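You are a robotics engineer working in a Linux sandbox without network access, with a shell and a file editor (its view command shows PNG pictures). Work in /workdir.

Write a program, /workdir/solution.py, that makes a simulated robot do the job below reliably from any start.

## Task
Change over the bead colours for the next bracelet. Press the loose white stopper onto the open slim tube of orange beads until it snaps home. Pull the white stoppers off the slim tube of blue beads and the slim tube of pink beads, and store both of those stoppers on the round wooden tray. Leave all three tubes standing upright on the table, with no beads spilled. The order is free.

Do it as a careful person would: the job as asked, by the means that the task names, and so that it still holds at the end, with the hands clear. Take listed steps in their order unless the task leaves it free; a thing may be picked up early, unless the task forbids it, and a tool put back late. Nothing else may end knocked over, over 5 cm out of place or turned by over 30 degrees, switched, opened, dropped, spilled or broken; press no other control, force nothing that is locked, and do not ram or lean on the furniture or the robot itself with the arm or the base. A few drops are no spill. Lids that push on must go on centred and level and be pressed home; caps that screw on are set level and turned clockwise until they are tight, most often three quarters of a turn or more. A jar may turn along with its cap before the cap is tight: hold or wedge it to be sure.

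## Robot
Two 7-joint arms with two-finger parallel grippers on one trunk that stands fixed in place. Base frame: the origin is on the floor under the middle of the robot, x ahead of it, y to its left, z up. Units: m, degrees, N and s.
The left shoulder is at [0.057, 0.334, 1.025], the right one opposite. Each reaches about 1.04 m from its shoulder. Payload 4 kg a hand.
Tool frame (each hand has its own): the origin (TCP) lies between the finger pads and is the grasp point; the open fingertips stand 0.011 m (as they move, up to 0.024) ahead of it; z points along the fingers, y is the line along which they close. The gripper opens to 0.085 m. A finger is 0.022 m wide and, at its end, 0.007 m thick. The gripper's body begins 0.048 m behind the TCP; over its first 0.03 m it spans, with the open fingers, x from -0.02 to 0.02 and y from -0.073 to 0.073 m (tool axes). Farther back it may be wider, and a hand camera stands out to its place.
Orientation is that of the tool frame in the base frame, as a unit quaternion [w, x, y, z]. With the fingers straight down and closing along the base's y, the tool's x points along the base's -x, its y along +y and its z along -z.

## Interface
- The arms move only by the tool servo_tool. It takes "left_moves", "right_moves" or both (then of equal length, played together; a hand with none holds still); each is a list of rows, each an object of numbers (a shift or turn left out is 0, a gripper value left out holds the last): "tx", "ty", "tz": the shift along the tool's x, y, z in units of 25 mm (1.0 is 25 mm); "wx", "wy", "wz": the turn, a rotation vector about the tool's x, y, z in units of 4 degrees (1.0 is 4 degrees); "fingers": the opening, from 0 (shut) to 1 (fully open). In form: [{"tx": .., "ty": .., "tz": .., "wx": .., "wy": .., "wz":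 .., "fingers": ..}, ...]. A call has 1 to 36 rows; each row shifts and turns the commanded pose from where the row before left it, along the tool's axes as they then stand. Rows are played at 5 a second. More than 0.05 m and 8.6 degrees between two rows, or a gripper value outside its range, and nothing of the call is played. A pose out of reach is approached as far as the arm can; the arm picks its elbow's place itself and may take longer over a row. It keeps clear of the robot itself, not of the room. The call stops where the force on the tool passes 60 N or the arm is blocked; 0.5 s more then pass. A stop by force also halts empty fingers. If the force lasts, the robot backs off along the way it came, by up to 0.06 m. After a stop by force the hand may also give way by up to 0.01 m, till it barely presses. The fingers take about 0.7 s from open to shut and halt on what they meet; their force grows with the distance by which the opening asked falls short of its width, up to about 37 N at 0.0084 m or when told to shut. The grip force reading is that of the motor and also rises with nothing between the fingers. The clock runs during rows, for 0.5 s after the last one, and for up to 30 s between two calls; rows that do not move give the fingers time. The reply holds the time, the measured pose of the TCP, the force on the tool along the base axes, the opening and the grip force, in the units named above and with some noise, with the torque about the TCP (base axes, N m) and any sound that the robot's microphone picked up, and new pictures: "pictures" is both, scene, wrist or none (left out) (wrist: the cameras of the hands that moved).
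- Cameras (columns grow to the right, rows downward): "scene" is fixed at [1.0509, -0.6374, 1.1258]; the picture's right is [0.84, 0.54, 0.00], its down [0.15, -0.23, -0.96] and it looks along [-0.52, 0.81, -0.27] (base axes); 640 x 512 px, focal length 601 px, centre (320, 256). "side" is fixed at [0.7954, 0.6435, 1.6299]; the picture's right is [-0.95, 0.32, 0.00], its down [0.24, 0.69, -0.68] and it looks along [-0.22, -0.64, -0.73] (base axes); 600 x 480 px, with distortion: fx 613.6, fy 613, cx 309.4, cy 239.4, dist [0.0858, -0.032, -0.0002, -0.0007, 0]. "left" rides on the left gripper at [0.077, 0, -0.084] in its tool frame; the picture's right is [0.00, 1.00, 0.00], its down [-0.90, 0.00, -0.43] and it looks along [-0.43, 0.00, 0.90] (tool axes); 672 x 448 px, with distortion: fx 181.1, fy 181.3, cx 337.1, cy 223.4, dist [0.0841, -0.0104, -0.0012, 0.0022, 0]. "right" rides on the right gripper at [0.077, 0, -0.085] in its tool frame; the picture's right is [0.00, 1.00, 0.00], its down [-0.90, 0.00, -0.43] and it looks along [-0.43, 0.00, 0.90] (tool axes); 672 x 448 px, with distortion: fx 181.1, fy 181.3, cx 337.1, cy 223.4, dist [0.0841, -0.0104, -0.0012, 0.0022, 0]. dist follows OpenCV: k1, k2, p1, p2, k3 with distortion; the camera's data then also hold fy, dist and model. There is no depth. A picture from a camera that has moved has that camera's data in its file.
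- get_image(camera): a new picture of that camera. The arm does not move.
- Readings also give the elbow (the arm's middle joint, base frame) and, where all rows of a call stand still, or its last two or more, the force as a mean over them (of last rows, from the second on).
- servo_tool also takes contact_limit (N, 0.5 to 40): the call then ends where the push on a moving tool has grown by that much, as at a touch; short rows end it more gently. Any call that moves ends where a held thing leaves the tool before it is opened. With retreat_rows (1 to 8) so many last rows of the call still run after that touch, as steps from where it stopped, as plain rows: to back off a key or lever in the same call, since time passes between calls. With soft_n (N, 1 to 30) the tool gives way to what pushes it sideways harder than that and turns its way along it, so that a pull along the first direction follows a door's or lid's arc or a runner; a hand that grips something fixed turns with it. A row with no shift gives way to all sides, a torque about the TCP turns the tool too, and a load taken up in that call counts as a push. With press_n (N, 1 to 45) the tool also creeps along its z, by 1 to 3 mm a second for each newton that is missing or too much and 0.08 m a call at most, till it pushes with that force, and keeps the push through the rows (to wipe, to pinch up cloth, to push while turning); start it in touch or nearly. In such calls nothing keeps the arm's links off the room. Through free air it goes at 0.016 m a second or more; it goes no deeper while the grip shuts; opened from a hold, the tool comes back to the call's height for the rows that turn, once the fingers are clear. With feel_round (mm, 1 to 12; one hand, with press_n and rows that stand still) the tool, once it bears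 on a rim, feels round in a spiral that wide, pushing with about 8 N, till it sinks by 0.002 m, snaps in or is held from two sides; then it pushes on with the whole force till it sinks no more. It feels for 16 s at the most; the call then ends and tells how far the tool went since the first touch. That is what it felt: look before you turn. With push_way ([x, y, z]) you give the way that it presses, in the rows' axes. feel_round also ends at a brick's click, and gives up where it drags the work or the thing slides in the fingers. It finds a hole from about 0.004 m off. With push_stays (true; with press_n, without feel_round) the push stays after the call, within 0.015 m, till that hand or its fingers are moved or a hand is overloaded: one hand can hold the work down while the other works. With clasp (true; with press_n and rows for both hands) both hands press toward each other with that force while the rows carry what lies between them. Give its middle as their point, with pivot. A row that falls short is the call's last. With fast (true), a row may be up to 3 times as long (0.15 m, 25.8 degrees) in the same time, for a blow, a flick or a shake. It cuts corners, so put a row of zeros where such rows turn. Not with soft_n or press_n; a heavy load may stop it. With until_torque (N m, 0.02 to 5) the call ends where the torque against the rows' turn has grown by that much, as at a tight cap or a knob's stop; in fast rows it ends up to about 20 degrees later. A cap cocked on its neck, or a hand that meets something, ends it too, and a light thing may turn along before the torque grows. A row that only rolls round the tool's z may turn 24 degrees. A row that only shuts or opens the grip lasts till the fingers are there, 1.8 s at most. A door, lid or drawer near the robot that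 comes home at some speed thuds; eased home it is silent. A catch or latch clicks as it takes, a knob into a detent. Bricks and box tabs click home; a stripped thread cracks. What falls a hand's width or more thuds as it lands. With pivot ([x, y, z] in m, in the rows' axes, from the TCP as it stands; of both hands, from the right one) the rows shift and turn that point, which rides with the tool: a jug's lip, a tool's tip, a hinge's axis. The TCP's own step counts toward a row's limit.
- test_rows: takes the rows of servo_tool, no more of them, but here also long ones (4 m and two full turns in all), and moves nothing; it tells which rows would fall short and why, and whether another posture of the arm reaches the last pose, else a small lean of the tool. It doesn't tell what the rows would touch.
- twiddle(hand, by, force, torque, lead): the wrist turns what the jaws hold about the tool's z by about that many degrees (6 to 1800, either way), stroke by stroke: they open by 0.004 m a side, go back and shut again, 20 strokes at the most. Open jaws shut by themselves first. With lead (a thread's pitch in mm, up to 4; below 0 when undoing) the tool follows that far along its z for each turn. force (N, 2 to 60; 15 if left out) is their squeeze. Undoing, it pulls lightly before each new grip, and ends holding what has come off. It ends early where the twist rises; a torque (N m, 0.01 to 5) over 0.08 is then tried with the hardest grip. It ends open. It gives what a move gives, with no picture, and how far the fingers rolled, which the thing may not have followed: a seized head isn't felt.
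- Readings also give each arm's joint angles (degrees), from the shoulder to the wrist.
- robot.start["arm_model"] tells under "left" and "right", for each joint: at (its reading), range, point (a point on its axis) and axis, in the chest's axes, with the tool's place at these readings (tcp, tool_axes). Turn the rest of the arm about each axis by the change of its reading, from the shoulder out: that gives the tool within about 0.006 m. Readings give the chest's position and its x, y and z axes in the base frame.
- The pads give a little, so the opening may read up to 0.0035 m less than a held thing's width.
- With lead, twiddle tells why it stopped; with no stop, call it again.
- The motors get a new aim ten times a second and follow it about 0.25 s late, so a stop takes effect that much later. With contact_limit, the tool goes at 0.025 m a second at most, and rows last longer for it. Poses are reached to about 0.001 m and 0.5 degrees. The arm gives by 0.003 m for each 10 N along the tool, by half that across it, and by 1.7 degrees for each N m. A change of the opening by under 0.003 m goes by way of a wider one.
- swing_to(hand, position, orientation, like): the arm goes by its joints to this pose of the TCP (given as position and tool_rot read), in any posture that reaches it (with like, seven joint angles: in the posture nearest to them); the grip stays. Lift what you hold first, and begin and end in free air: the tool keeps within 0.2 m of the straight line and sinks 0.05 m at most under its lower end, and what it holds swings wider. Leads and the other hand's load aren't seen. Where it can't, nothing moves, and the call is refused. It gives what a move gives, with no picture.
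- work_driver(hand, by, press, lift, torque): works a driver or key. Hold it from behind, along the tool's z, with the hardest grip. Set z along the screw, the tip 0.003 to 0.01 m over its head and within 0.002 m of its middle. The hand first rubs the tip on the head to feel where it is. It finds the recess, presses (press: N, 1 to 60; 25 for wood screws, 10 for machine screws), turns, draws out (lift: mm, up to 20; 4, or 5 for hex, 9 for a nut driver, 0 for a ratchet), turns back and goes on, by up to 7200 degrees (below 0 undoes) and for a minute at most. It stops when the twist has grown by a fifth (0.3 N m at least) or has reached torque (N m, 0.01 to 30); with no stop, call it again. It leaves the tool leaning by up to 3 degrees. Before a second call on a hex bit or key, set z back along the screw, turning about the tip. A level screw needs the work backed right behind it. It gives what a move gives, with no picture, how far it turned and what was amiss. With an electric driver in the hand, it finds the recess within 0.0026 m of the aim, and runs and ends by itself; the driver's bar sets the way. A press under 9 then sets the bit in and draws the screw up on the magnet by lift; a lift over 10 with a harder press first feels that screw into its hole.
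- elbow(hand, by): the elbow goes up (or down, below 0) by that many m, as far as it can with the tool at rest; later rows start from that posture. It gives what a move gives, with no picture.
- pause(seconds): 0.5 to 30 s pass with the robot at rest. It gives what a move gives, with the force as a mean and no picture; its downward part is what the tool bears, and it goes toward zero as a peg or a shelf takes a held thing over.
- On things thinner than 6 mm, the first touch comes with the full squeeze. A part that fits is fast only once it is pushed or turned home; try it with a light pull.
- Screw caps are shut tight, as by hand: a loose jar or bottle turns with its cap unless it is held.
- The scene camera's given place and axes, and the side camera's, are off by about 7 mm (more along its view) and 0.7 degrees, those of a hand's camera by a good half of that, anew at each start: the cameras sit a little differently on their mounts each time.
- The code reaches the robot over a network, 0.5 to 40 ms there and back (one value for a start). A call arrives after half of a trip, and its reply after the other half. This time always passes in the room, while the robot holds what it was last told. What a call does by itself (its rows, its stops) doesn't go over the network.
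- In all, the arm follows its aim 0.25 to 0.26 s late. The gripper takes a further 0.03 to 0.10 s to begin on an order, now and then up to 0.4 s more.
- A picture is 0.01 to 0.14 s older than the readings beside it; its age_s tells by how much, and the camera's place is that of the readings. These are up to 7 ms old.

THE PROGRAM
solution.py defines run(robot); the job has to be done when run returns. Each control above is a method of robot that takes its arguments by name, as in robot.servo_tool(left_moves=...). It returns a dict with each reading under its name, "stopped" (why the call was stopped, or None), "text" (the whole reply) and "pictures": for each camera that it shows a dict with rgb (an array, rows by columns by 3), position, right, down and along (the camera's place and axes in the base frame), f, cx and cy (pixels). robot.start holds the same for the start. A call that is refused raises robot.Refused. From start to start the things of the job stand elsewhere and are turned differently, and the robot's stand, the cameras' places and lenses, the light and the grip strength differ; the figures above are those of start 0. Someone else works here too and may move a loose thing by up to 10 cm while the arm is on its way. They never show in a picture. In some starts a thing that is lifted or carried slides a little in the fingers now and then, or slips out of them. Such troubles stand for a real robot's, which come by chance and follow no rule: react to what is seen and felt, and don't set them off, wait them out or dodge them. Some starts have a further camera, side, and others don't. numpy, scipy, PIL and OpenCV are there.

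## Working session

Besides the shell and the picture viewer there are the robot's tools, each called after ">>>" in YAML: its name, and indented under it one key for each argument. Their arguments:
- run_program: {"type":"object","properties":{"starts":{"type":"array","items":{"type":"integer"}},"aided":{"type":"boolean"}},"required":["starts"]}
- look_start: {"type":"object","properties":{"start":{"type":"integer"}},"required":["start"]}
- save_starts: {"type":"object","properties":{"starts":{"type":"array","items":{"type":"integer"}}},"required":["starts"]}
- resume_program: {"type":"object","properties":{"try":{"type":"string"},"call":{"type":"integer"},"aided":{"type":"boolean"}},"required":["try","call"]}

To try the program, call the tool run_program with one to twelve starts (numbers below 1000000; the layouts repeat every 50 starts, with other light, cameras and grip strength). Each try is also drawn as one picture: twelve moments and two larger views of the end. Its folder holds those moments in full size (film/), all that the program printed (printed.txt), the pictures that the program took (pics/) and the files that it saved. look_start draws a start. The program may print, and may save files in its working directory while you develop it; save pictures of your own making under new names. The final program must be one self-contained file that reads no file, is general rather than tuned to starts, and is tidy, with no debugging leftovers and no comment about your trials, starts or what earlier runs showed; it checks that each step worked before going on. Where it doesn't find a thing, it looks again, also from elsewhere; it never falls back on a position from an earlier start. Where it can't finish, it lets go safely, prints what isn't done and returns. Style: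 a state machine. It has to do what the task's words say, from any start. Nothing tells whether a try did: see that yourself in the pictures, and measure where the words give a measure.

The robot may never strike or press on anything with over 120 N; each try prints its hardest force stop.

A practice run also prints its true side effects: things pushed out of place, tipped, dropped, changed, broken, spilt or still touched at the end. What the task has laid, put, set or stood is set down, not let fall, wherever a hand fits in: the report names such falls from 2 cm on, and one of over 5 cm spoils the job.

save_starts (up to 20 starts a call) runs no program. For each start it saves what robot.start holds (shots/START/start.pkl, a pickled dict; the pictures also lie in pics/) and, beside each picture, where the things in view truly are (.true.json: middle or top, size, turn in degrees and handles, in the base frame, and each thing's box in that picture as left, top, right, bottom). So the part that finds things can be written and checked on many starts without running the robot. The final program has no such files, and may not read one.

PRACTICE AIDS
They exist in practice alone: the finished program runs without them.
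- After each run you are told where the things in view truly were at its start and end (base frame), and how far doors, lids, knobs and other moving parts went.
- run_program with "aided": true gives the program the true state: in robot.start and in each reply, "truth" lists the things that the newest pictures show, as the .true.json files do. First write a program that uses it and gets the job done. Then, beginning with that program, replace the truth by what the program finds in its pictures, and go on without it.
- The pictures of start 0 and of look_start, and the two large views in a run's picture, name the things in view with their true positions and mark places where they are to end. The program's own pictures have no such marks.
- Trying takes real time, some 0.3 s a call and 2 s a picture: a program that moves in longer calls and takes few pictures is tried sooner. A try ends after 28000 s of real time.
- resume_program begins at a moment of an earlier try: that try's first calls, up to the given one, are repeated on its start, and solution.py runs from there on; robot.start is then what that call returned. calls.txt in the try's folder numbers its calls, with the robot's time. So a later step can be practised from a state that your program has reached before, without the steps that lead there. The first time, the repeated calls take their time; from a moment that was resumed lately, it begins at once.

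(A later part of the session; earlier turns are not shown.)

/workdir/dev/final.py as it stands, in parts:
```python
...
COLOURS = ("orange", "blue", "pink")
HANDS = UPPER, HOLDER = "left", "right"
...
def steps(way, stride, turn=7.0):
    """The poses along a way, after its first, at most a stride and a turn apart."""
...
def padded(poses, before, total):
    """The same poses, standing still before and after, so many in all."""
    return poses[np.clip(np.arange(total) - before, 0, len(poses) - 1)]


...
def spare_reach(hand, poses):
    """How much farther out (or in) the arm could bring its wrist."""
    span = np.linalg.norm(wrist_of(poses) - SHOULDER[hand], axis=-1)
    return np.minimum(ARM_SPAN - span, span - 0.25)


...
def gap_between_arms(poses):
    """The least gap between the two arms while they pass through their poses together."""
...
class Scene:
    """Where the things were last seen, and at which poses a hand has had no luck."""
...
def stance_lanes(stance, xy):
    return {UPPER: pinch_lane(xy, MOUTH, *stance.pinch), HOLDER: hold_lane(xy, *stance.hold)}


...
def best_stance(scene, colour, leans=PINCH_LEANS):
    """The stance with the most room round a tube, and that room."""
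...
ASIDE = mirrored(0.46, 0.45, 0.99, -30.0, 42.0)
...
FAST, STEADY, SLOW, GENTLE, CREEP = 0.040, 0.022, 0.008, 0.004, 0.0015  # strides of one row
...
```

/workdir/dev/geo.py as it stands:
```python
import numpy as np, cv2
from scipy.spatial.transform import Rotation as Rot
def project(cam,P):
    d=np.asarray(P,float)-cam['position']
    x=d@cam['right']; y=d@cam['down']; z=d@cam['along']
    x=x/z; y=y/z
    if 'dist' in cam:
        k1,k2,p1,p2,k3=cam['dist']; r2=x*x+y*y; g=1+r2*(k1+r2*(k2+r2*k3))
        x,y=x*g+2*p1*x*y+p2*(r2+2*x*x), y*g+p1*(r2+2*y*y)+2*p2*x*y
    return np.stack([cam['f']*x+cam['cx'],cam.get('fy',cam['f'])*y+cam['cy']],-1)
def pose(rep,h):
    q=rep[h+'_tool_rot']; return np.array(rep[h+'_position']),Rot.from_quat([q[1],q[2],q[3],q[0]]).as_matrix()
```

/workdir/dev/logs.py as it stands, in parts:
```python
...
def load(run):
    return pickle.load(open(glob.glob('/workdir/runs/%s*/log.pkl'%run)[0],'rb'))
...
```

```bash
cd /workdir/dev; cat m1_job.py
```

```text
# ------------------------------------------------------------------ the state machine

class State(Enum):
    WAKE = auto()      # bring the arms into their working posture
    SURVEY = auto()    # find the tubes and the tray
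    CHOOSE = auto()    # decide what the stopper in turn needs next
    FIND = auto()      # look for a stopper that lies loose
    INSPECT = auto()   # go to it and see how it lies
    PICK = auto()      # pick it up
    TURN = auto()      # or turn a fallen one toward upright
    LAY_DOWN = auto()  # put it on an open part of the table, to grip it anew
    SHIFT = auto()     # move a tube a little, to make room for the hands
    HOLD = auto()      # take hold of a tube
    PRESS = auto()     # press the stopper home
    PULL = auto()      # pull the stopper off
    STORE = auto()     # set it down on the tray
    WITHDRAW = auto()  # let go of any tube and bring the hands up
    RECOVER = auto()   # the same after a setback, then look at everything again
    CHECK = auto()     # see that the result holds, with the hands clear
    DONE = auto()


class Where(Enum):
    """Where a tube's stopper is."""
    TABLE = auto()
    HAND = auto()
    TUBE = auto()  # on its tube: still to be pulled off, or to be pressed home
    HOME = auto()


GOALS = {"orange": "the orange tube's stopper is pressed home",
         "blue": "the blue tube's stopper is on the tray",
         "pink": "the pink tube's stopper is on the tray"}
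MOST_ROUNDS, MOST_STRIKES = 45, 4  # choices for one stopper; setbacks with no choice in between
SURE_SIGHTING, FAINT_SIGHTING = 0.036, 0.018
Grip = namedtuple("Grip", "hand lean width level head")  # head: where the stopper's head is in the tool frame


class Job:
    """Each state is the method of that name; it returns the next state or raises a Setback."""

    def __init__(self, robot):
        self.rig = Rig(robot)
        self.eyes = Eyes(self.rig)
        self.scene = Scene()
        self.todo = list(COLOURS)
        self.where = {"orange": Where.TABLE, "blue": Where.TUBE, "pink": Where.TUBE}
        self.rounds = self.strikes = 0
        self.lanes = {}         # for each hand that is down: its lane and the opening to leave with
        self.grip = None        # the hold on a stopper, while a hand has one
        self.grasp = self.stance = self.room_in = None
        self.evidence = None    # how well each of RESTS matches the loose stopper
        self.untouched = True   # the loose stopper has not been handled yet
        self.decoys = []        # places where something looked like a moved tube
        self.misses = []        # places where a stopper was expected in vain
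        self.overview = None

    def run(self):
        state = State.WAKE
        while state is not State.DONE:
            try:
                state = getattr(self, state.name.lower())()
            except (Setback, self.rig.robot.Refused) as setback:
                print(f"{state.name}: {setback}")
                self.strikes += 1
                state = State.RECOVER if self.strikes <= MOST_STRIKES else State.DONE
        self.report()

    def report(self):
        undone = [GOALS[colour] for colour in COLOURS if self.where[colour] is not Where.HOME]
        undone += [f"the {colour} tube is seen standing" for colour in COLOURS if colour not in self.scene.tubes]
        print("Not done: " + "; ".join(undone) if undone else "The job is done.")

    @property
    def colour(self):
        """The tube whose stopper is in turn."""
        return self.todo[0]

    # -------------------------------------------------------------- looking about and deciding

    def wake(self):
        for hand in HANDS:
            self.rig.swing(hand, OUTLOOKS[0][hand])
        return State.SURVEY

    def survey(self):
        scene, known, middle = self.scene, self.scene.tubes, np.array([0.72, 0.0])
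        scene.tubes, scene.tray = {}, None
        for number, views in enumerate(self.outlooks()):
            for colour in set(COLOURS) - set(scene.tubes):
                xy, scores = find_tube(views, colour, middle, 0.56)
                unmoved = xy is not None and np.linalg.norm(xy - known.get(colour, np.inf)) < 0.015
                if scores.sum() > (0.55 if unmoved else 0.85):
                    scene.tubes[colour] = xy
            tray, score = find_tray(views, middle, 0.5)
            if scene.tray is None and score > 0.4:
                scene.tray, scene.vase = tray, find_vase(views, tray)
            if number == 0:
                self.overview = views
            if len(scene.tubes) == len(COLOURS) and scene.tray is not None:
                break
        scene.covered, scene.edge = table_map(self.overview, scene.tubes.values())
        return State.CHOOSE

    def choose(self):
        self.strikes = 0
        if not self.todo:
            return State.CHECK
        scene, colour, where = self.scene, self.colour, self.where[self.colour]
        at_tube = colour == "orange" or where is Where.TUBE
        self.rounds += 1
        if where is Where.HOME:
            return self.next_stopper()
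        if self.rounds > MOST_ROUNDS:
            return self.give_up("too many attempts")
        if (at_tube and colour not in scene.tubes) or (colour != "orange" and scene.tray is None):
            return self.give_up("its tube or the tray is nowhere to be seen")
        if where is Where.TABLE and scene.loose is None:
            return State.FIND
        if where is Where.HAND and (self.grip.hand != UPPER or (at_tube and not self.grip.level)):
            return State.LAY_DOWN
        if at_tube:
            self.stance, room = best_stance(scene, colour, [self.grip.lean] if self.grip else PINCH_LEANS)
            if room < ENOUGH and self.grip is None and self.plan_shift(lambda then: best_stance(then, colour)[1]):
                return State.SHIFT
            if room < SCANT:
                return State.LAY_DOWN if self.grip else self.give_up("no room at its tube")
        if where is Where.TABLE:
            return self.plan_grasp()
        return State.HOLD if at_tube else State.STORE

    def plan_shift(self, room_in):
        self.move = best_shift(self.scene, room_in)
        return self.move is not None

    def plan_grasp(self):
        """Choose the most useful kind of grasp that there is room for."""
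        scene = self.scene
        tilt, bearing = likeliest_rest(self.evidence)
        if self.colour != "orange":
            kinds = [plain_grasps([UPPER], (55.0, 45.0, 25.0), LOW_GRIP)]
        elif tilt == 0:
            leans = [lean for lean in PINCH_LEANS
                     if lean == self.stance.pinch[1] or best_stance(scene, "orange", [lean])[1] >= ENOUGH]
            kinds = [plain_grasps([UPPER], leans, HEAD_GRIP)]
        else:
            full, half = ((60.0, -15.0), (55.0, -20.0)), ((55.0, 8.0), (40.0, -7.0))
            swings = [full] * (tilt > 90) + [half] * (tilt < 180)
            kinds = [turning_grasps(tilt, bearing, leans) for leans in swings]
        anyhow = plain_grasps(HANDS, (55.0, 30.0, 10.0, -10.0), LOW_GRIP)
        for grasps, needed in [*zip(kinds, itertools.repeat(0.008)), (anyhow, 0.004)]:
            self.grasp, room = best_grasp(scene, scene.loose, grasps, bearing if 0 < tilt < 180 else None)
            if room >= needed:
                return State.INSPECT
        if self.plan_shift(lambda then: best_grasp(then, scene.loose, anyhow)[1]):
            return State.SHIFT
        return self.give_up("no room to pick it up")

    def next_stopper(self):
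        self.todo.pop(0)
        self.rounds, self.scene.loose = 0, None
        return State.CHOOSE

    def give_up(self, reason):
        if self.grip and self.rounds <= MOST_ROUNDS + MOST_STRIKES:
            self.rounds = max(self.rounds, MOST_ROUNDS)
            return State.LAY_DOWN
        print(f"Giving up on the {self.colour} tube's stopper: {reason}")
        return State.DONE if self.grip else self.next_stopper()

    def find(self):
        scene, best = self.scene, (FAINT_SIGHTING, None, None)
        for number, views in enumerate(self.outlooks()):
            for xy, strength in stopper_sightings(views, scene):
                matches = [match_stopper(view, xy, 0.006)[0] for view in views]
                misses = sum(np.linalg.norm(xy - miss) < 0.02 for miss in self.misses)
                merit = strength * np.max(matches) * 0.7 ** misses * (misses < 3)
                if merit > best[0]:
                    best = merit, xy, np.sum(matches, 0)
            if best[0] > SURE_SIGHTING:
                break
            if number == 0 and self.colour != "orange" and self.count_on_tray() > self.stored():
                self.where[self.colour] = Where.HOME
                return State.CHOOSE
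        _, scene.loose, self.evidence = best
        if scene.loose is None:
            return self.give_up("it is nowhere to be seen")
        self.evidence[0] += 0.6 * self.untouched
        return State.CHOOSE

    def check(self):
        self.survey()
        orange = self.scene.tubes.get("orange")
        if self.where["orange"] is Where.HOME and orange is not None:
            if not any(shows_stopper(view, orange) for views in self.outlooks() for view in views):
                self.where["orange"] = Where.TABLE
                self.todo.append("orange")
                return State.CHOOSE
        return State.DONE

    # -------------------------------------------------------------- handling a loose stopper

    def inspect(self):
        scene, hand = self.scene, self.grasp.hand
        tilt, bearing = likeliest_rest(self.evidence)
        self.go_over({hand: np.vstack(grasp_lanes(self.grasp, scene.loose))}, {hand: PINCH_OPENING})
        views = self.eyes.views()
        self.confirm_surroundings(views)
        self.sight_loose(views[hand], 0.014)
        self.descend({hand: (grasp_lanes(self.grasp, scene.loose)[0], PINCH_OPENING)}, "loose")
        self.sight_loose(self.eyes.view(hand), 0.007)
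        seen_tilt, seen_bearing = likeliest_rest(self.evidence)
        if self.colour == "orange" and (seen_tilt != tilt or abs(wrapped(seen_bearing - bearing)) > 12):
            return State.WITHDRAW
        self.lanes[hand] = grasp_lanes(self.grasp, scene.loose)[0], PINCH_OPENING
        return State.PICK if self.grasp.pick == self.grasp.put else State.TURN

    def sight_loose(self, view, reach):
        """Refine the loose stopper's place and rest from a close view."""
        matches, places = match_stopper(view, self.scene.loose, reach)
        warmth = warm_spots(view, at_height(places[[matches.argmax()]], TABLE + 0.009), [])[0]
        if matches.max() < 0.8 or not warmth > 0.01:
            self.misses.append(self.scene.loose)
            self.scene.loose = None
            raise Setback("no stopper where one was seen")
        self.evidence = self.evidence + matches
        self.scene.loose = places[self.evidence.argmax()]

    def pick(self):
        hand, heading, lean, _, z = self.grasp
        near, there = pinch_lane(self.scene.loose, z, heading, lean)[1:]
        xy, self.scene.loose, self.untouched = self.scene.loose, None, False
        self.rig.move({hand: [near]}, SLOW)
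        self.pinch(hand, there, np.append(xy, TABLE + rest_height(0)), level=z == TABLE + HEAD_GRIP)
        self.where[self.colour] = Where.HAND
        self.rig.move({hand: [near]}, SLOW)
        return State.WITHDRAW

    def turn(self):
        hand, heading, _, lean, z = self.grasp
        near, there = pinch_lane(self.scene.loose, z, heading, lean)[1:]
        self.pick()
        self.rig.move({hand: [near]}, SLOW)
        self.set_down(there, PINCH_OPENING)
        self.rig.move({hand: [near]}, SLOW)
        return State.WITHDRAW

    def lay_down(self):
        hand = self.grip.hand
        way = best_resting_lane(self.scene, hand, self.grip.lean)
        if way is None:
            raise Setback("no open spot on the table")
        self.go_over({hand: way})
        self.confirm_surroundings(self.eyes.views())
        self.descend({hand: (way, PINCH_OPENING)})
        self.set_down(way[2], PINCH_OPENING)
        return State.WITHDRAW

    def store(self):
        before = self.count_on_tray()
        way = best_tray_lane(self.scene, more_to_come=len(self.todo) > 1)
        if way is None:
            raise Setback("no free spot on the tray")
        self.go_over({UPPER: way})
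        self.confirm_surroundings(self.eyes.views())
        self.descend({UPPER: (way, RELEASE_OPENING)})
        tray, score = find_tray([self.eyes.view(UPPER)], self.scene.tray, 0.03)
        if score < 0.25 or np.linalg.norm(tray - self.scene.tray) > 0.008:
            raise Setback("the tray is not where it was")
        self.set_down(way[2], RELEASE_OPENING)
        self.withdraw()
        if self.count_on_tray() > before:
            self.where[self.colour] = Where.HOME
        return State.CHOOSE

    # -------------------------------------------------------------- working at a tube

    def shift(self):
        rig, (colour, hand, hold, goal) = self.rig, self.move
        self.take_tube(colour, hand, lambda xy: {hand: hold_lane(xy, *hold)})
        way, opening = self.lanes[hand]
        raised = shifted(way[2], 0.003 * UP)
        carry = steps([way[2], raised, shifted(raised, [*(goal - self.scene.tubes[colour]), 0])], GENTLE)
        stopped = rig.play({hand: carry})
        rig.feel_toward(hand, shifted(rig.pose[hand], -0.005 * UP), CREEP, 3.0)
        self.lanes[hand] = shifted(way, [*(rig.pose[hand] - way[2])[:2], 0]), opening
        if stopped:
            raise Setback(stopped)
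        self.withdraw()
        return State.SURVEY

    def hold(self):
        self.take_tube(self.colour, HOLDER, lambda xy: stance_lanes(self.stance, xy))
        return State.PRESS if self.colour == "orange" else State.PULL

    def press(self):
        rig, way = self.rig, self.lanes[UPPER][0]
        mouth = np.append(self.scene.tubes["orange"], MOUTH)
        carried = self.grip is not None
        if not carried:
            self.pinch(UPPER, shifted(way[2], 0.002 * UP), mouth + (0.001 + HEAD_H / 2) * UP, level=True)
        rig.sounds = ""
        for spiral in (4, 7) if carried else ():
            if not self.grip_is_firm():
                break
            for _ in range(2):
                miss = mouth + (0.005 + rest_height(0)) * UP - self.head_place()
                rig.move({UPPER: [shifted(rig.pose[UPPER], miss)]}, SLOW)
            rig.push_down(UPPER, 20, feel_round=spiral)
            if "snap" in rig.sounds or self.plug_depth() > 0.002:
                break
        if "snap" not in rig.sounds and rig.width(UPPER) > LEAST_WIDTH:
            if self.plug_depth() < 0.002:
                self.grip = self.grip._replace(level=False)
                return State.WITHDRAW
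            rig.push_down(UPPER, 30)
        self.release(PINCH_OPENING)
        rig.move({UPPER: way[1:2]}, SLOW)
        if "snap" in rig.sounds:
            self.where["orange"] = Where.HOME
        else:
            self.where["orange"] = Where.TUBE if shows_stopper(self.eyes.view(HOLDER), mouth[:2]) else Where.TABLE
        return State.WITHDRAW

    def pull(self):
        rig, xy, way = self.rig, self.scene.tubes[self.colour], self.lanes[UPPER][0]
        there = shifted(way[2], -0.0015 * UP)
        self.pinch(UPPER, there, np.append(xy, MOUTH + HEAD_H / 2), level=True)
        rig.sounds = ""
        rig.play({UPPER: steps([there, way[1]], GENTLE)})
        if "pop" in rig.sounds:
            self.where[self.colour] = Where.HAND
            return State.WITHDRAW
        if rig.width(UPPER) > LEAST_WIDTH:
            rig.feel_toward(UPPER, there, GENTLE, 15.0)
        self.release(PINCH_OPENING)
        rig.move({UPPER: way[1:2]}, SLOW)
        if not shows_stopper(self.eyes.view(HOLDER), xy):
            self.where[self.colour] = Where.TABLE
        return State.WITHDRAW

    def withdraw(self):
        rig = self.rig
        self.notice_loss()
        for hand in sorted(self.lanes, key=HANDS.index):
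            way, opening = self.lanes[hand]
            if rig.width(hand) < opening - 0.004 and not (self.grip and self.grip.hand == hand):
                rig.grip(hand, 0.024, (0.024 + opening) / 2, opening)
            if rig.pose[hand][2] < way[1, 2] + 0.01 and np.abs(rig.pose[hand] - way[1]).max() > 0.003:
                rig.move({hand: way[1:2]}, SLOW)
        if self.lanes:
            rig.move({hand: way[:1] for hand, (way, _) in self.lanes.items()}, STEADY)
        self.lanes = {}
        self.notice_loss()
        return State.CHOOSE

    def recover(self):
        if not self.notice_loss():
            for hand, (way, _) in self.lanes.items():
                self.scene.failed[hand].append(way[2])
        self.withdraw()
        return State.SURVEY

    # -------------------------------------------------------------- steps that the states share

    def outlooks(self):
        """Go from one outlook to the next, and give both cameras' views from each."""
        for poses in OUTLOOKS:
            ways = {hand: np.array([pose]) for hand, pose in poses.items()}
            if self.grip:
                ways[self.grip.hand][0, 0] = max(poses[UPPER][0], self.scene.edge + 0.1)
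            self.rig.go_over(ways)
            yield list(self.eyes.views().values())

    def go_over(self, ways, openings=None):
        """Hover over the ways; one that can't be taken is not chosen again."""
        short = self.rig.go_over(ways, openings)
        for hand in set(short) & set(ways):
            self.scene.failed[hand].append(ways[hand][-1])
        if short:
            raise Setback("out of reach")

    def descend(self, lanes, *but):
        """Come down the lanes to just short of their ends, if they are still clear."""
        for hand, (way, opening) in lanes.items():
            if self.scene.margins(hand, way, opening, self.scene.obstacles(*but))[0] < 0.002:
                self.scene.failed[hand].append(way[2])
                raise Setback("the way down is not clear")
        self.lanes = lanes
        self.rig.move({hand: way[:2] for hand, (way, _) in lanes.items()}, STEADY)

    def confirm_surroundings(self, views):
        """Make sure that no tube, nor the tray, shows somewhere else than it was last seen."""
        views, scene = list(views.values()), self.scene
        for colour, xy in scene.tubes.items():
            if find_tube(views, colour, xy, 0.02)[1].max() < 0.4:
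                there, scores = find_tube(views, colour, xy, 0.13, self.decoys)
                if scores.max() > 0.6:
                    self.decoys.append(there)
                    raise Setback(f"the {colour} tube may have been moved")
        if scene.tray is not None:
            tray, score = find_tray(views, scene.tray, 0.13)
            if score > 0.4 and np.linalg.norm(tray - scene.tray) > 0.025:
                raise Setback("the tray has been moved")

    def stored(self):
        return sum(self.where[colour] is Where.HOME for colour in ("blue", "pink"))

    def count_on_tray(self):
        """Look down on the tray, note its place and what covers it, and count the stoppers on it."""
        scene = self.scene
        self.go_over({UPPER: np.array([[*(scene.tray - 0.135 * unit(-50.0)[:2]), HOVER_Z, -50.0, 42.0]])})
        view = self.eyes.view(UPPER)
        tray, score = find_tray([view], scene.tray, 0.13)
        if score < 0.5 or np.linalg.norm(tray - scene.tray) > 0.025:
            raise Setback("the tray is not where it was")
        scene.tray, scene.vase = tray, find_vase([view], tray)
        scene.on_tray, stoppers = tray_contents(view, tray, scene.vase)
        return len(stoppers)

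    def take_tube(self, colour, hand, lanes_at):
        """Come down beside a tube, correcting by sight, and shut a hand round it."""
        rig, scene = self.rig, self.scene

        def sight(view, reach):
            xy, scores = find_tube([view], colour, scene.tubes[colour], reach)
            if scores.max() < 0.45:
                scene.failed[hand].append(lanes_at(scene.tubes[colour])[hand][2])
                raise Setback(f"the {colour} tube is not where it was")
            scene.tubes[colour] = xy
            return {each: (way, HOLD_OPENING if each == hand else PINCH_OPENING) for each, way in lanes_at(xy).items()}

        self.go_over(lanes_at(scene.tubes[colour]), {hand: HOLD_OPENING})
        views = self.eyes.views()
        self.confirm_surroundings(views)
        self.descend(sight(views[hand], 0.025), colour)
        self.lanes = sight(self.eyes.view(hand), 0.012)
        rig.move({each: way[1:2] for each, (way, _) in self.lanes.items()}, SLOW)
        rig.move({hand: self.lanes[hand][0][2:]}, SLOW)
        if not 0.015 < rig.grip(hand, 0.030, 0.022, 0.0) < 0.022:
            raise Setback("the fingers found no tube")
        position, turn = rig.measured(hand)
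        across = turn[:2, 1]
        scene.tubes[colour] = scene.tubes[colour] + across * (across @ (position[:2] - scene.tubes[colour]))

    def pinch(self, hand, pose, head, level):
        """Come down round a stopper, whose head is at a known place, and shut the fingers on it."""
        rig = self.rig
        if rig.width(hand) < PINCH_OPENING - 0.003 or rig.width(hand) > PINCH_OPENING + 0.003:
            rig.grip(hand, PINCH_OPENING)
        stopped = rig.feel_toward(hand, pose, GENTLE, 5.0)
        if stopped or not LEAST_WIDTH < rig.grip(hand, 0.028, 0.022, 0.0) < 0.024:
            raise Setback(stopped or "the fingers found no stopper")
        position, turn = rig.measured(hand)
        self.grip = Grip(hand, pose[4], rig.width(hand), level, turn.T @ (head - position) * [1, 0, 1])

    def head_place(self):
        position, turn = self.rig.measured(self.grip.hand)
        return position + turn @ self.grip.head

    def plug_depth(self):
        """How far the held stopper's plug is below the mouth of a tube."""
        return MOUTH + rest_height(0) - self.head_place()[2]

    def grip_is_firm(self):
        """A stopper that has slid in the fingers lets them shut a little further."""
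        return self.rig.width(self.grip.hand) > self.grip.width - 0.0008

    def notice_loss(self):
        """Whether the stopper has left the fingers; it is then to be looked for."""
        lost = self.grip is not None and self.rig.width(self.grip.hand) < LEAST_WIDTH
        if lost:
            self.release(PINCH_OPENING)
        return lost

    def release(self, opening):
        hand, self.grip = self.grip.hand, None
        if self.where[self.colour] is Where.HAND:
            self.where[self.colour] = Where.TABLE
        self.rig.grip(hand, 0.024, (0.024 + opening) / 2, opening)

    def set_down(self, pose, opening):
        """Lower the held stopper until it or the fingers touch, and let go."""
        hand = self.grip.hand
        self.rig.move({hand: [shifted(pose, 0.014 * UP)]}, SLOW)
        self.rig.feel_toward(hand, shifted(pose, -0.001 * UP), CREEP, 3.0)
        self.release(opening)


def run(robot):
    Job(robot).run()
```

```bash
cd /workdir/dev; cat v1_view.py v2_tubes.py v3_stopper.py v4_tray.py
```

```text
# ------------------------------------------------------------------ pictures

def pick(image, pixels):
    """The image's values at fractional pixels; zero outside it."""
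    flat = pixels.reshape(-1, 2).astype(np.float32)
    grid = np.resize(flat, (-(-len(flat) // 1024), 1024, 2))
    values = cv2.remap(image, grid, None, cv2.INTER_LINEAR).reshape(-1, *image.shape[2:])
    return values[:len(flat)].reshape(*pixels.shape[:-1], *image.shape[2:])


def polish(cost, start, step, tolerance):
    """A nearby minimum of a cost."""
    simplex = np.vstack([start, start + np.diag(np.broadcast_to(step, len(start)))])
    return minimize(cost, start, method="Nelder-Mead",
                    options={"initial_simplex": simplex, "xatol": tolerance, "fatol": math.inf}).x


class View:
    """A picture with its camera; colours are scaled so that the table top is white."""

    def __init__(self, picture, offset=(0.0, 0.0, 0.0)):
        self.turn = np.column_stack([picture["right"], picture["down"], picture["along"]])
        self.position = picture["position"] + self.turn @ offset
        self.focal = np.array([picture["f"], picture.get("fy", picture["f"])])
        self.centre = np.array([picture["cx"], picture["cy"]])
        self.lens = np.array(picture.get("dist", [0.0] * 5), float)
        rgb = picture["rgb"].astype(np.float32)
        area = np.array(list(itertools.product(np.arange(0.55, 1.0, 0.01), np.arange(-0.5, 0.5, 0.01), [TABLE])))
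        samples = pick(rgb, self.project(area))
        samples = samples[samples.min(1) > 0.45 * np.percentile(rgb.min(2), 90)]
        self.rgb = rgb / np.median(samples if len(samples) else rgb.reshape(-1, 3), axis=0).astype(np.float32)
        self.grey = self.rgb.mean(2)

    def project(self, points):
        """The pixels at which points show; those out of sight fall outside the picture."""
        local = (points - self.position) @ self.turn
        x, y = np.moveaxis(local[..., :2] / np.maximum(local[..., 2:], 1e-6), -1, 0).clip(-2.2, 2.2)
        k1, k2, p1, p2, k3 = self.lens
        r2 = np.minimum(x * x + y * y, 4.84)
        gain = 1 + r2 * (k1 + r2 * (k2 + r2 * k3))
        bent = np.stack([x * gain + 2 * p1 * x * y + p2 * (r2 + 2 * x * x),
                         y * gain + 2 * p2 * x * y + p1 * (r2 + 2 * y * y)], -1)
        return np.where(local[..., 2:] > 0.01, bent * self.focal + self.centre, -99.0)


def camera_offset(picture, tcp, turn, opening):
    """Where a hand camera really sits, in its own axes, from how it shows the finger pads."""
    half, tip = opening / 2, fingertip(opening)
    back, inner, outer = tip - 0.0375, half + 0.0015, half + 0.0075
    edges = np.array([  # from, to, and the way from the darker to the lighter side
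        [(0.011, outer, back + 0.002), (0.011, outer, tip - 0.012), (0, -1, 0)],
        [(0.011, inner, back + 0.002), (0.011, inner, tip - 0.002), (0, 1, 0)],
        [(0.011, inner + 0.001, back), (0.011, outer - 0.001, back), (0, 0, 1)],
        [(0.009, half, tip), (-0.009, half, tip), (0, -1, 0)],
        [(-0.011, half, tip - 0.002), (-0.011, half, back + 0.002), (0, -1, 0)]])
    edges = np.concatenate([edges, edges * [1, -1, 1]])
    along = np.linspace(edges[:, 0], edges[:, 1], 12)
    sides = tcp + np.array([along + 0.0006 * edges[:, 2], along - 0.0006 * edges[:, 2]]) @ turn.T
    view = View(picture)
    shade = cv2.GaussianBlur(np.log(view.grey + 0.1), (0, 0), 0.7)

    def mismatch(offsets):
        lighter, darker = pick(shade, view.project(sides[:, None] - (offsets @ view.turn.T)[:, None, None]))
        return -(lighter - darker).mean((1, 2))

    across = np.arange(-0.009, 0.0091, 0.001)
    offsets = np.array(list(itertools.product(across, across, np.arange(-0.012, 0.0121, 0.003))))
    return polish(lambda offset: mismatch(offset[None])[0], offsets[mismatch(offsets).argmin()], 0.001, 5e-5)


class Eyes:
    """The two hand cameras; each is aligned on its own fingers in its first picture."""

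    def __init__(self, rig):
        self.rig = rig
        self.offsets = {}

    def view(self, hand):
        picture = self.rig.robot.get_image(camera=hand)["pictures"][hand]
        if hand not in self.offsets:
            self.offsets[hand] = camera_offset(picture, *self.rig.measured(hand), self.rig.width(hand))
        return View(picture, self.offsets[hand])

    def views(self):
        return {hand: self.view(hand) for hand in HANDS}


# ------------------------------------------------------------------ finding the tubes

BEADS = {"orange": (0.81, 0.52, 0.37), "blue": (0.37, 0.46, 0.66), "pink": (0.74, 0.49, 0.60)}
BEADS_R = 0.007


def dye(view, colour):
    """How strongly each pixel shows a colour's hue: 0 for grey or another hue, 1 for that colour."""
    tint = np.array(colour, np.float32) - np.mean(colour, dtype=np.float32)
    along = view.rgb @ tint / (tint @ tint)
    aside = view.rgb @ np.cross(tint, np.ones(3, np.float32)) / (tint @ tint * 3 ** 0.5)
    return np.clip(along - 2.5 * np.maximum(np.abs(aside) - 0.1, 0), 0, 1.2).astype(np.float32)


def column_contrast(view, image, xy, gap):
    """The step in an image across the left, right, foot and top of a bead column at each place."""
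    outline = np.array([  # bearing from the side that faces the camera, height
        [(90, height) for height in (0.004, 0.010, 0.016, 0.022, 0.028)],
        [(-90, height) for height in (0.004, 0.010, 0.016, 0.022, 0.028)],
        [(bearing, 0.0037) for bearing in (-50, -25, 0, 25, 50)],
        [(bearing, 0.033) for bearing in (140, 160, 180, 200, 220)]])
    to_camera = view.position[:2] - xy
    outward = unit(np.degrees(np.arctan2(to_camera[:, 1], to_camera[:, 0]))[:, None, None] + outline[..., 0])
    edge = at_height(xy, TABLE)[:, None, None] + outline[..., 1:] * UP + BEADS_R * outward
    across = gap * (outward + np.array([0, 0, -1, 2.5])[:, None, None] * UP)
    return (pick(image, view.project(edge - across)) - pick(image, view.project(edge + across))).mean(-1)


def find_tube(views, colour, centre, reach, barred=()):
    """The place within reach that looks most like a tube of that colour, and its score in each view."""
    images = [dye(view, BEADS[colour]) for view in views]
    places = grid_round(centre, reach, 0.0025)
    tinted = np.max([pick(image, view.project(at_height(places, TABLE + 0.015)))
                     for view, image in zip(views, images)], 0) > 0.3
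    for place in barred:
        tinted &= np.linalg.norm(places - place, axis=1) > 0.03
    places = places[tinted]
    if not len(places):
        return None, np.zeros(len(views))

    def scores(xy):
        contrast = np.array([column_contrast(view, image, xy, 0.0035) for view, image in zip(views, images)])
        return np.maximum(contrast.min(-1) + contrast.mean(-1), 0) / 2

    best = places[scores(places).sum(0).argmax()]
    score = scores(best[None])[:, 0]
    clear = [(view, image) for view, image, value in zip(views, images, score) if value >= 0.6 * score.max()]

    def blur(xy):
        return -sum(column_contrast(view, image, xy[None], 0.0014)[0, :3].sum() for view, image in clear)

    return polish(blur, best, 0.001, 1e-4), score


# ------------------------------------------------------------------ finding a stopper

RESTS = [(0.0, 0.0), (180.0, 0.0), *itertools.product((47.5, 94.0), np.arange(0.0, 360.0, 15.0))]
CELL, WINDOW = 0.0007, 24  # a patch round a stopper: its cells' size, and their number from middle to edge


def rest_height(tilt):
    """How high the middle of the head is when a stopper rests at a tilt."""
    cos, sin = math.cos(math.radians(tilt)), math.sin(math.radians(tilt))
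    return max((HEAD_H / 2 + PLUG_H) * cos + PLUG_R * sin, HEAD_H / 2 * abs(cos) + HEAD_R * sin)


def facing(view, points):
    """Unit vectors across, up and along the lines of sight to points."""
    along = points - view.position
    along /= np.linalg.norm(along, axis=-1, keepdims=True)
    across = np.cross(along, UP + 1e-3)
    across /= np.linalg.norm(across, axis=-1, keepdims=True)
    return across, np.cross(across, along), along


def round_about(view, image, points, radius, count=8):
    """An image's values on a circle round each point, as the camera faces it."""
    across, upward, _ = facing(view, points)
    circle = radius * unit(np.linspace(0, 360, count, endpoint=False))
    return pick(image, view.project(points[:, None] + circle[:, :1] * across[:, None] + circle[:, 1:2] * upward[:, None]))


def pale(view):
    """Where a picture shows something as light and colourless as the table or a stopper."""
    return ((view.grey > 0.5) & (np.ptp(view.rgb, axis=2) < 0.1)).astype(np.float32)


def warm_spots(view, points, tubes):
    """How much warmer and lighter than the table round it each point is, as white plastic is; NaN if hidden."""
    warmth = view.rgb[..., 0] - view.rgb[..., 2] + 0.08 * view.grey
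    plain = cv2.erode(pale(view), np.ones((3, 3)))
    around = round_about(view, np.dstack([warmth * plain, plain]), points, 0.018, 12).mean(1)
    within = round_about(view, np.dstack([warmth, plain, view.grey]), points, 0.004, 4)
    spots = within[..., 0].mean(1) - around[:, 0] / (around[:, 1] + 1e-6)
    spots *= (within[..., 1].min(1) > 0.9) * np.clip(2 * around[:, 1] - 0.5, 0, 1)
    hidden = within[..., 2].min(1) < 0.45
    for xy in tubes:
        for top in at_height(xy, TABLE) + np.linspace(0.01, 0.085, 6)[:, None] * UP:
            hidden |= rod_distance(top[None], view.position[None], points)[:, 0] < 0.017
    return np.where(hidden, np.nan, spots)


def stopper_sightings(views, scene):
    """The few places on the table that stand out most like a stopper, with their strengths."""
    places = grid_round(np.array([scene.edge + 0.15, 0.0]), 0.54, 0.003)
    places = places[places[:, 0] > scene.edge]
    spots = np.array([warm_spots(view, at_height(places, TABLE + 0.009), scene.tubes.values()) for view in views])
    seen = np.isfinite(spots)
    weakest = np.where(seen, spots, 1).min(0)
    strength = (weakest + np.nansum(spots, 0) / len(views)) / 2 * seen.any(0)
    sightings = []
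    while strength.max() > 0.012 and len(sightings) < 6:
        best = strength.argmax()
        sightings.append((places[best], strength[best]))
        strength[np.linalg.norm(places - places[best], axis=1) < 0.025] = 0
    return sightings


def cast(origins, ray, axis, radius, low, high):
    """Where parallel rays enter a cylinder (infinity if they miss it), and its normals there."""
    height, rise = origins @ axis, ray @ axis + 1e-9
    radial, sweep = origins - height[..., None] * axis, ray - rise * axis
    middle = -(radial @ sweep) / (sweep @ sweep + 1e-12)
    inside = radius ** 2 - ((radial + middle[..., None] * sweep) ** 2).sum(-1)
    half = np.sqrt(np.maximum(inside, 0) / (sweep @ sweep + 1e-12))
    first, last = np.sort([(low - height) / rise, (high - height) / rise], axis=0)
    entry = np.maximum(middle - half, first)
    normal = np.where((first > middle - half)[..., None], -np.sign(rise) * axis,
                      (radial + entry[..., None] * sweep) / radius)
    return np.where((inside > 0) & (entry < np.minimum(middle + half, last)), entry, np.inf), normal


def without_shading(patch):
    return patch - cv2.GaussianBlur(patch, (0, 0), 0.003 / CELL, borderType=cv2.BORDER_REPLICATE)


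def stopper_layers(frame, tilt, bearing, blur):
    """Patches that add up to a stopper's look under any light, when its top leans by tilt toward a bearing."""
    across, upward, ray = frame
    line = np.arange(-2 * WINDOW - 0.5, 2 * WINDOW + 1) * CELL / 2
    origins = line[:, None, None] * upward + line[:, None] * across
    axis = UP * math.cos(math.radians(tilt)) + unit(np.float64(bearing)) * math.sin(math.radians(tilt))
    head, head_normal = cast(origins, ray, axis, HEAD_R, -HEAD_H / 2, HEAD_H / 2)
    plug, plug_normal = cast(origins, ray, axis, PLUG_R, -HEAD_H / 2 - PLUG_H, 0.0)
    body = np.isfinite(np.minimum(head, plug))
    points = origins + np.where(body, np.minimum(head, plug), 0)[..., None] * ray
    normal = np.where((head < plug)[..., None], head_normal, plug_normal)
    height = points @ axis
    nook = np.hypot(np.linalg.norm(points - height[..., None] * axis, axis=-1) - PLUG_R, height + HEAD_H / 2)
    flat = origins @ np.column_stack([across, upward]) / HEAD_R
    lit = np.dstack([body, normal, np.exp(-(nook / 0.002) ** 2), flat])
    shadow = np.exp(-(flat ** 2).sum(-1, keepdims=True) / 2.5) * np.dstack([~body, flat])
    layers = np.dstack([lit * body[..., None], shadow * ~body[..., None]]).astype(np.float32)
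    layers = layers.reshape(2 * WINDOW + 1, 2, 2 * WINDOW + 1, 2, -1).mean((1, 3))
    return without_shading(cv2.GaussianBlur(layers, (0, 0), blur / CELL))


def match_stopper(view, xy, reach, rests=RESTS):
    """For each way of resting: how well it explains the picture within reach of a place, and where."""
    centre = np.append(xy, TABLE + 0.008)
    frame = across, upward, _ = facing(view, centre)
    slack = round(reach / CELL)
    line = np.arange(-WINDOW - slack, WINDOW + slack + 1) * CELL
    pixels = view.project(centre + line[:, None, None] * upward + line[:, None] * across)
    pixel = CELL * len(line) / math.sqrt(1 + abs(np.linalg.det(pixels[[-1, 0], [0, -1]] - pixels[0, 0])))
    patch = pick(view.rgb, pixels)
    foreign = (patch.max(2) < 0.42) | (np.ptp(patch, axis=2) > 0.17)
    foreign = ndimage.binary_dilation(foreign, iterations=min(math.ceil(1.5 * pixel / CELL), WINDOW))
    if foreign.mean() > 0.7:
        return np.zeros(len(rests)), np.tile(xy, (len(rests), 1))
    nearest = ndimage.distance_transform_edt(foreign, return_distances=False, return_indices=True)
    disc = np.hypot(*np.mgrid[-WINDOW:WINDOW + 1, -WINDOW:WINDOW + 1]) <= WINDOW - 2
    windows = sliding_window_view(without_shading(patch.mean(2)[tuple(nearest)]), disc.shape)[..., disc]
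    energy = disc.sum() * (windows.var(-1) + 0.005 ** 2)
    fits, places = [], []
    for tilt, bearing in rests:
        layers = stopper_layers(frame, tilt, bearing, 0.7 * pixel)[disc]
        layers -= layers.mean(0)
        gram = layers.T @ layers + 0.05 * np.eye(layers.shape[1], dtype=np.float32)
        explained = ((windows @ (layers @ np.linalg.inv(np.linalg.cholesky(gram)).T)) ** 2).sum(-1) / energy
        peak = np.array(np.unravel_index(explained.argmax(), explained.shape))
        sight = centre + CELL * (peak - slack) @ [upward, across] - view.position
        places.append((view.position + sight * (TABLE + rest_height(tilt) - view.position[2]) / sight[2])[:2])
        fits.append(-math.log(1 - explained.max()))
    return np.array(fits), np.array(places)


def likeliest_rest(evidence):
    """The tilt and bearing that the summed matches speak for."""
    tilts, bearings = np.array(RESTS).T
    tilt = tilts[evidence.argmax()]
    x, y, _ = (np.exp(4 * (evidence - evidence.max())) * (tilts == tilt)) @ unit(bearings)
    return tilt, math.degrees(math.atan2(y, x))


# ------------------------------------------------------------------ finding the tray and what else is about

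def brown(view):
    """Where a picture shows the tray's dark, reddish wood."""
    red, green, blue = np.moveaxis(view.rgb, 2, 0)
    return ((red < 0.68) & (red - green > 0.07) & (np.abs(green - blue) < 0.75 * (red - green))).astype(np.float32)


def find_tray(views, centre, reach):
    """The place within reach that looks most like the tray's middle, and its best score (1 at most)."""
    woods = [brown(view) for view in views]
    radii = TRAY_R + np.array([-0.012, -0.007, -0.002, 0.002, 0.007, 0.012])
    circles = radii[:, None, None] * unit(np.linspace(0, 360, 24, endpoint=False))
    for step in (0.01, 0.0015):
        places = grid_round(centre, reach, step)
        points = at_height(places, TABLE + 0.009)[:, None, None] + circles
        scores = np.array([pick(wood, view.project(points)).mean(-1) @ np.sign(TRAY_R - radii) / 3
                           for view, wood in zip(views, woods)])
        best = (scores ** 3).sum(0).argmax()
        centre, reach = places[best], 0.02
    return centre, scores[:, best].max()


def whiteness(view, xy, height, radius):
    """The share of a ball of that radius over each place that shows as white."""
    white = pale(view) * (view.grey > 0.7).astype(np.float32)
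    points = at_height(xy, TABLE + height)
    return (round_about(view, white, points, radius, 12).mean(1) + round_about(view, white, points, radius / 2).mean(1)) / 2


def find_vase(views, tray):
    """Where the white vase stands in the tray, or None."""
    places = grid_round(tray, TRAY_R - 0.022, 0.002)
    shares = np.mean([whiteness(view, places, 0.022, 0.015) for view in views], 0)
    return places[shares >= shares.max() - 0.05].mean(0) if shares.max() > 0.5 else None


def tray_contents(view, tray, vase):
    """The cells of the tray's floor that are covered, and the places of the stoppers among them."""
    cells = grid_round(tray, TRAY_R - 0.009, 0.003)
    points = at_height(cells, TABLE + 0.011)
    covered = (pick(brown(view), view.project(points)) < 0.3) & (pick(view.grey, view.project(points)) > 0.45)
    shares = whiteness(view, cells, 0.012, 0.006)
    for height in np.linspace(0.02, 0.07, 4) if vase is not None else ():
        shares *= rod_distance(at_height(vase, TABLE + height)[None], view.position[None], points)[:, 0] > 0.021
    stoppers = []
    while shares.max() > 0.85:
        patch = np.linalg.norm(cells - cells[shares.argmax()], axis=1) < 0.014
        stoppers.append(cells[patch & (shares > 0.85)].mean(0))
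        shares[np.linalg.norm(cells - stoppers[-1], axis=1) < 0.014] = 0
    return cells[covered], stoppers


def table_map(views, known):
    """A tree of the cells that are not bare table, leaving out those round known places; and the near edge's x."""
    cells = np.dstack(np.meshgrid(np.arange(0.25, 1.2, 0.006), np.arange(-0.7, 0.7, 0.006), indexing="ij"))
    points = at_height(cells, TABLE + 0.003)
    bare = np.any([pick(pale(view), view.project(points)) > 0.5 for view in views], 0)
    first = np.argmax(bare[:, np.abs(cells[0, :, 1]) < 0.3].mean(1) > 0.7)
    for xy in known:
        bare |= np.linalg.norm(cells - xy, axis=-1) < 0.022
    bare[:first] = False
    return cKDTree(cells[~bare]), cells[first, 0, 0]


def shows_stopper(view, xy):
    """Whether the top of a tube has the warm white of a stopper."""
    places = at_height(grid_round(xy, 0.005, 0.0025), MOUTH + 0.007)
    within = round_about(view, view.rgb, places, 0.004, 6)
    warmth = within[..., 0] - within[..., 2] + 0.08 * (within.mean(2) - 1)
    white = (np.ptp(within, axis=2).max(1) < 0.12) & (within.min((1, 2)) > 0.6)
    return np.any(white & (np.median(warmth, axis=1) > 0.015))
```

```bash
cd /workdir/dev; cat d_tail.py logs.py env.py show.py; head -c 600 layouts.json; nproc
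```

```text
# ---- development logging (not part of the final program)
import pickle, time as _time
np.set_printoptions(precision=4, suppress=True, linewidth=160)

class Logged:
    def __init__(s, robot):
        s._r = robot; s.start = robot.start; s.Refused = robot.Refused; s.log = [('start', 'start', {}, robot.start)]; s.tag = ''; s.notes = []
    def say(s, *a):
        s.notes.append('%d %s' % (len(s.log), ' '.join(map(str, a))))
    def __getattr__(s, name):
        f = getattr(s._r, name)
        def call(**kw):
            try: rep = f(**kw)
            except s.Refused as e:
                s.say('   REFUSED', name, str(e)[:150]); raise
            s.log.append((s.tag, name, kw, rep))
            extra = [l for l in rep['text'].split('\n') if not l.startswith(('left', 'right', 'time_s', 'chest'))] if name != 'test_rows' else rep['text']
            if name == 'test_rows':
                if 'would fall short' in extra: s.say('   test', extra[:300])
            elif name != 'get_image' and (extra or rep['stopped']): s.say('  ', rep.get('time_s'), str([e[:80] for e in extra]))
            return rep
        return call

def run(robot):
    robot = Logged(robot); job = Job(robot); trail = []
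    def wrap(name):
        f = getattr(job, name)
        def g():
            old = robot.tag; outer = not old
            if outer: robot.tag = '%s %s' % (job.todo[0] if job.todo else 'end', name)
            t0 = _time.process_time()
            try:
                r = f()
            except Exception as e:
                if outer: robot.say('  !!', name, e)
                raise
            finally:
                robot.tag = old
            if outer:
                sc = job.scene; info = ''
                if name == 'survey': info = '%s tray %s vase %s edge %.3f' % ({c[0]: v for c, v in sc.tubes.items()}, sc.tray, sc.vase, sc.edge)
                if name in ('find', 'inspect') and sc.loose is not None:
                    T = np.array([r_[0] for r_ in RESTS]); t, b = likeliest_rest(job.evidence)
                    info = '%s rest %d %d margin %.2f' % (sc.loose, t, b, job.evidence.max() - job.evidence[T != t].max())
                if name == 'choose': info = {State.INSPECT: job.grasp, State.HOLD: job.stance, State.SHIFT: getattr(job, 'move', None)}.get(r, '')
                if name in ('pick', 'pull'): info = job.grip
                if name == 'hold': info = '%s w %s' % (sc.tubes[job.colour], job.rig.width(HOLDER))
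                if name not in ('withdraw',) and (name != 'choose' or info):
                    robot.say(job.rig.reading['time_s'], name, '->', r.name, str(info).replace('np.float64', '').replace('array', ''), '(cpu %.1f)' % (_time.process_time() - t0))
                if name not in ('withdraw', 'choose'): trail.append(name)
            return r
        setattr(job, name, g)
    for state in State:
        if state is not State.DONE: wrap(state.name.lower())
    try:
        if 'HOOK' in globals(): HOOK(job, robot)
        job.run()
    finally:
        print(job.rig.reading['time_s'], ' '.join(trail))
        open('notes.txt', 'w').write('\n'.join(robot.notes) + '\n')
        pickle.dump(robot.log, open('log.pkl', 'wb'))
import pickle, glob, cv2, numpy as np
def load(run):
    return pickle.load(open(glob.glob('/workdir/runs/%s*/log.pkl'%run)[0],'rb'))
def pics(run):
    out=[]; reading={}
    for i,(tag,name,kw,rep) in enumerate(load(run)):
        if name!='test_rows': reading={**reading,**{k:v for k,v in rep.items() if k.startswith(('left_','right_','time'))}}
        if name=='get_image': out.append(dict(i=i,tag=tag,name=kw['camera'],cam=rep['pictures'][kw['camera']],truth=rep.get('truth',[]),reading=reading))
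    return out
def sheet(ims,out,cols,labels=None,scale=1.0):
    h=max(i.shape[0] for i in ims); w=max(i.shape[1] for i in ims); rows=(len(ims)+cols-1)//cols
    M=np.zeros((rows*h,cols*w,3),np.uint8)
    for k,i in enumerate(ims):
        r,c=divmod(k,cols)
        if i.ndim==2: i=np.dstack([i]*3)
        M[r*h:r*h+i.shape[0],c*w:c*w+i.shape[1]]=i
        if labels: cv2.putText(M,labels[k],(c*w+3,r*h+13),0,0.45,(255,0,0),1)
    if scale!=1: M=cv2.resize(M,None,fx=scale,fy=scale,interpolation=cv2.INTER_AREA)
    cv2.imwrite(out,M[...,::-1])
from logs import *
from geo import pose as toolpose
import time, json, sys
PIX=0.0; PAD_IN=0.0015; PAD_OUT=0.0075
def use(*names):
    src=''.join(open('/workdir/dev/%s.py'%n).read() for n in names)
    return compile(src,'+'.join(names),'exec')
np.set_printoptions(precision=1,suppress=True,linewidth=200)
def allruns(pat='*'):
    return [d.split('/')[-2] for d in sorted(glob.glob('/workdir/runs/%s/log.pkl'%pat)) if int(d.split('/')[-2][:3])>=6]
LAY=json.load(open('/workdir/dev/layouts.json'))
_cache={}
def views(run,G):
    """pictures of a run with calibrated View objects and the true tube places"""
    import os
    P=pics(run); off={}
    for p in P:
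        if p['name'] in ('left','right') and p['name'] not in off:
            t,R=toolpose(p['reading'],p['name']); off[p['name']]=G['camera_offset'](p['cam'],t,R,p['reading'][p['name']+'_width'])
    lay=LAY[str(int(run.split('start')[1])%50)]; tubes={c:np.array(lay['tubes'][c[0]]) for c in G['COLOURS']}; tray=np.array(lay['tray'][:2])
    for p in P:
        p['view']=G['View'](p['cam'],off.get(p['name'],np.zeros(3)))
        for t in p['truth']:
            if t['name']=='seed bead tube':
                c=min(tubes,key=lambda c:np.linalg.norm(tubes[c]-t['centre'][:2])); tubes={**tubes,c:np.array(t['centre'][:2])}
            if t['name']=='round wooden tray': tray=np.array(t['centre'][:2])
        p['tubes']=tubes; p['tray']=tray; p['run']=run
        p['stoppers']=[(np.array(t['centre']),t['tilt']) for t in p['truth'] if t['name']=='bead tube stopper']
    return P
def crop(view,P,half,S,img=None):
    u=view.project(np.array(P,float)); x0,y0=int(round(u[0]))-half,int(round(u[1]))-half
    img=(view.rgb*190).clip(0,255).astype(np.uint8) if img is None else img
    M=np.float32([[S,0,-(x0-.5)*S-.5],[0,S,-(y0-.5)*S-.5]])
    im=cv2.warpAffine(img,M,(2*half*S,2*half*S),flags=cv2.INTER_CUBIC)
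    def mark(pts,col=(255,0,0),r=1):
        for q in view.project(np.array(pts,float)).reshape(-1,2): cv2.circle(im,tuple(int(round(v)) for v in M@[q[0],q[1],1]),r,col,-1)
    return im,mark
import sys
from logs import *
from geo import *
np.set_printoptions(precision=4,suppress=True,linewidth=200)
run=sys.argv[1]; a=int(sys.argv[2]); b=int(sys.argv[3]); hands=sys.argv[4:] or ['left']
for i,(tag,name,kw,rep) in enumerate(load(run)):
    if a<=i<=b and name not in('get_image','test_rows'):
        for h in hands:
            rows=kw.get(h+'_moves',[]); tot=np.array([[r.get(k,0) for k in ('tx','ty','tz')] for r in rows]).sum(0)*25 if rows else None
            p,R=pose(rep,h); hd=np.degrees(np.arctan2(R[0,1],-R[1,1])); ln=np.degrees(np.arctan2(R[2,0],-R[2,2]))
            print(i,tag,rep['time_s'],h[0],len(rows),None if tot is None else tot.round(1),p,round(hd,1),round(ln,1),'F',rep[h+'_force'],'w',rep[h+'_width'],rep[h+'_joint angles'],(rep['stopped'] or '')[:40])
{"0": {"tubes": {"o": [0.714, 0.086], "b": [0.548, -0.088], "p": [0.598, 0.269]}, "loose": [[0.67, -0.07, 0.767]], "tray": [0.884, 0.081, 0.766]}, "1": {"tubes": {"o": [0.57, -0.052], "b": [0.574, 0.027], "p": [0.771, 0.241]}, "loose": [[0.62, -0.12, 0.767]], "tray": [0.834, 0.031, 0.766]}, "2": {"tubes": {"o": [0.644, -0.359], "b": [0.588, 0.135], "p": [0.557, -0.114]}, "loose": [[0.57, -0.17, 0.767]], "tray": [0.784, -0.019, 0.766]}, "3": {"tubes": {"o": [0.902, -0.14], "b": [0.617, -0.03], "p": [0.679, 0.342]}, "loose": [[0.67, -0.12, 0.767]], "tray": [0.884, 0.031, 0.766]}, "4": {"tubes": 2
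```

```bash
cd /workdir/dev; export OMP_NUM_THREADS=1; cat > t_tmp.py <<'E'
import json,time
exec(open('/workdir/dev/final.py').read())
np.set_printoptions(precision=3,suppress=True)
L=json.load(open('/workdir/dev/layouts.json'))
for k in '1 9 15 17 18 19 25 30 34 38 39'.split():
    l=L[k]
    sc=Scene(); sc.tray=np.array(l['tray'][:2]); sc.vase=sc.tray+[-.035,-.028]; sc.tubes={c:np.array(l['tubes'][c[0]]) for c in COLOURS}
    for c in COLOURS:
        st,rm=best_stance(sc,c)
        if st is None: continue
        ln=stance_lanes(st,sc.tubes[c])
        g=gap_between_arms({h:ln[h][:1] for h in HANDS})
        paths={h:steps([ASIDE[h],ln[h][0]],STEADY) for h in HANDS}
        n=max(map(len,paths.values()))
        gp=gap_between_arms({h:padded(paths[h],0,n) for h in HANDS})
        print(k,c,st,'hovergap %.3f path %.3f'%(g,gp),[round(float(spare_reach(h,paths[h]).min()),3) for h in HANDS]) if gp<min(.025,g-.005) or g<.01 or min(spare_reach(h,paths[h]).min() for h in HANDS)<-.01 else None
E
python t_tmp.py | sed 's/np.float64//g'
```

```text
1 blue Stance(hold=((0.0), 70.0), pinch=((-100.0), 55.0)) hovergap 0.031 path 0.031 [0.117, -0.045]
9 blue Stance(hold=((50.0), 70.0), pinch=((-80.0), 45.0)) hovergap 0.043 path 0.043 [0.117, -0.024]
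9 pink Stance(hold=((40.0), 70.0), pinch=((-90.0), 45.0)) hovergap 0.043 path 0.043 [0.128, -0.032]
15 pink Stance(hold=((10.0), 70.0), pinch=((-100.0), 55.0)) hovergap 0.039 path 0.039 [0.122, -0.034]
17 pink Stance(hold=((60.0), 70.0), pinch=((-70.0), 45.0)) hovergap 0.043 path 0.043 [0.104, -0.025]
18 pink Stance(hold=((50.0), 70.0), pinch=((-80.0), 45.0)) hovergap 0.043 path 0.043 [0.118, -0.021]
19 blue Stance(hold=((0.0), 70.0), pinch=((-100.0), 55.0)) hovergap 0.031 path 0.027 [0.069, -0.038]
25 pink Stance(hold=((0.0), 70.0), pinch=((-100.0), 55.0)) hovergap 0.031 path 0.031 [0.101, -0.021]
30 pink Stance(hold=((30.0), 70.0), pinch=((-100.0), 45.0)) hovergap 0.043 path 0.043 [0.125, -0.019]
34 blue Stance(hold=((20.0), 70.0), pinch=((-100.0), 55.0)) hovergap 0.041 path 0.041 [0.114, -0.081]
38 pink Stance(hold=((30.0), 70.0), pinch=((-100.0), 45.0)) hovergap 0.043 path 0.043 [0.124, -0.05]
```

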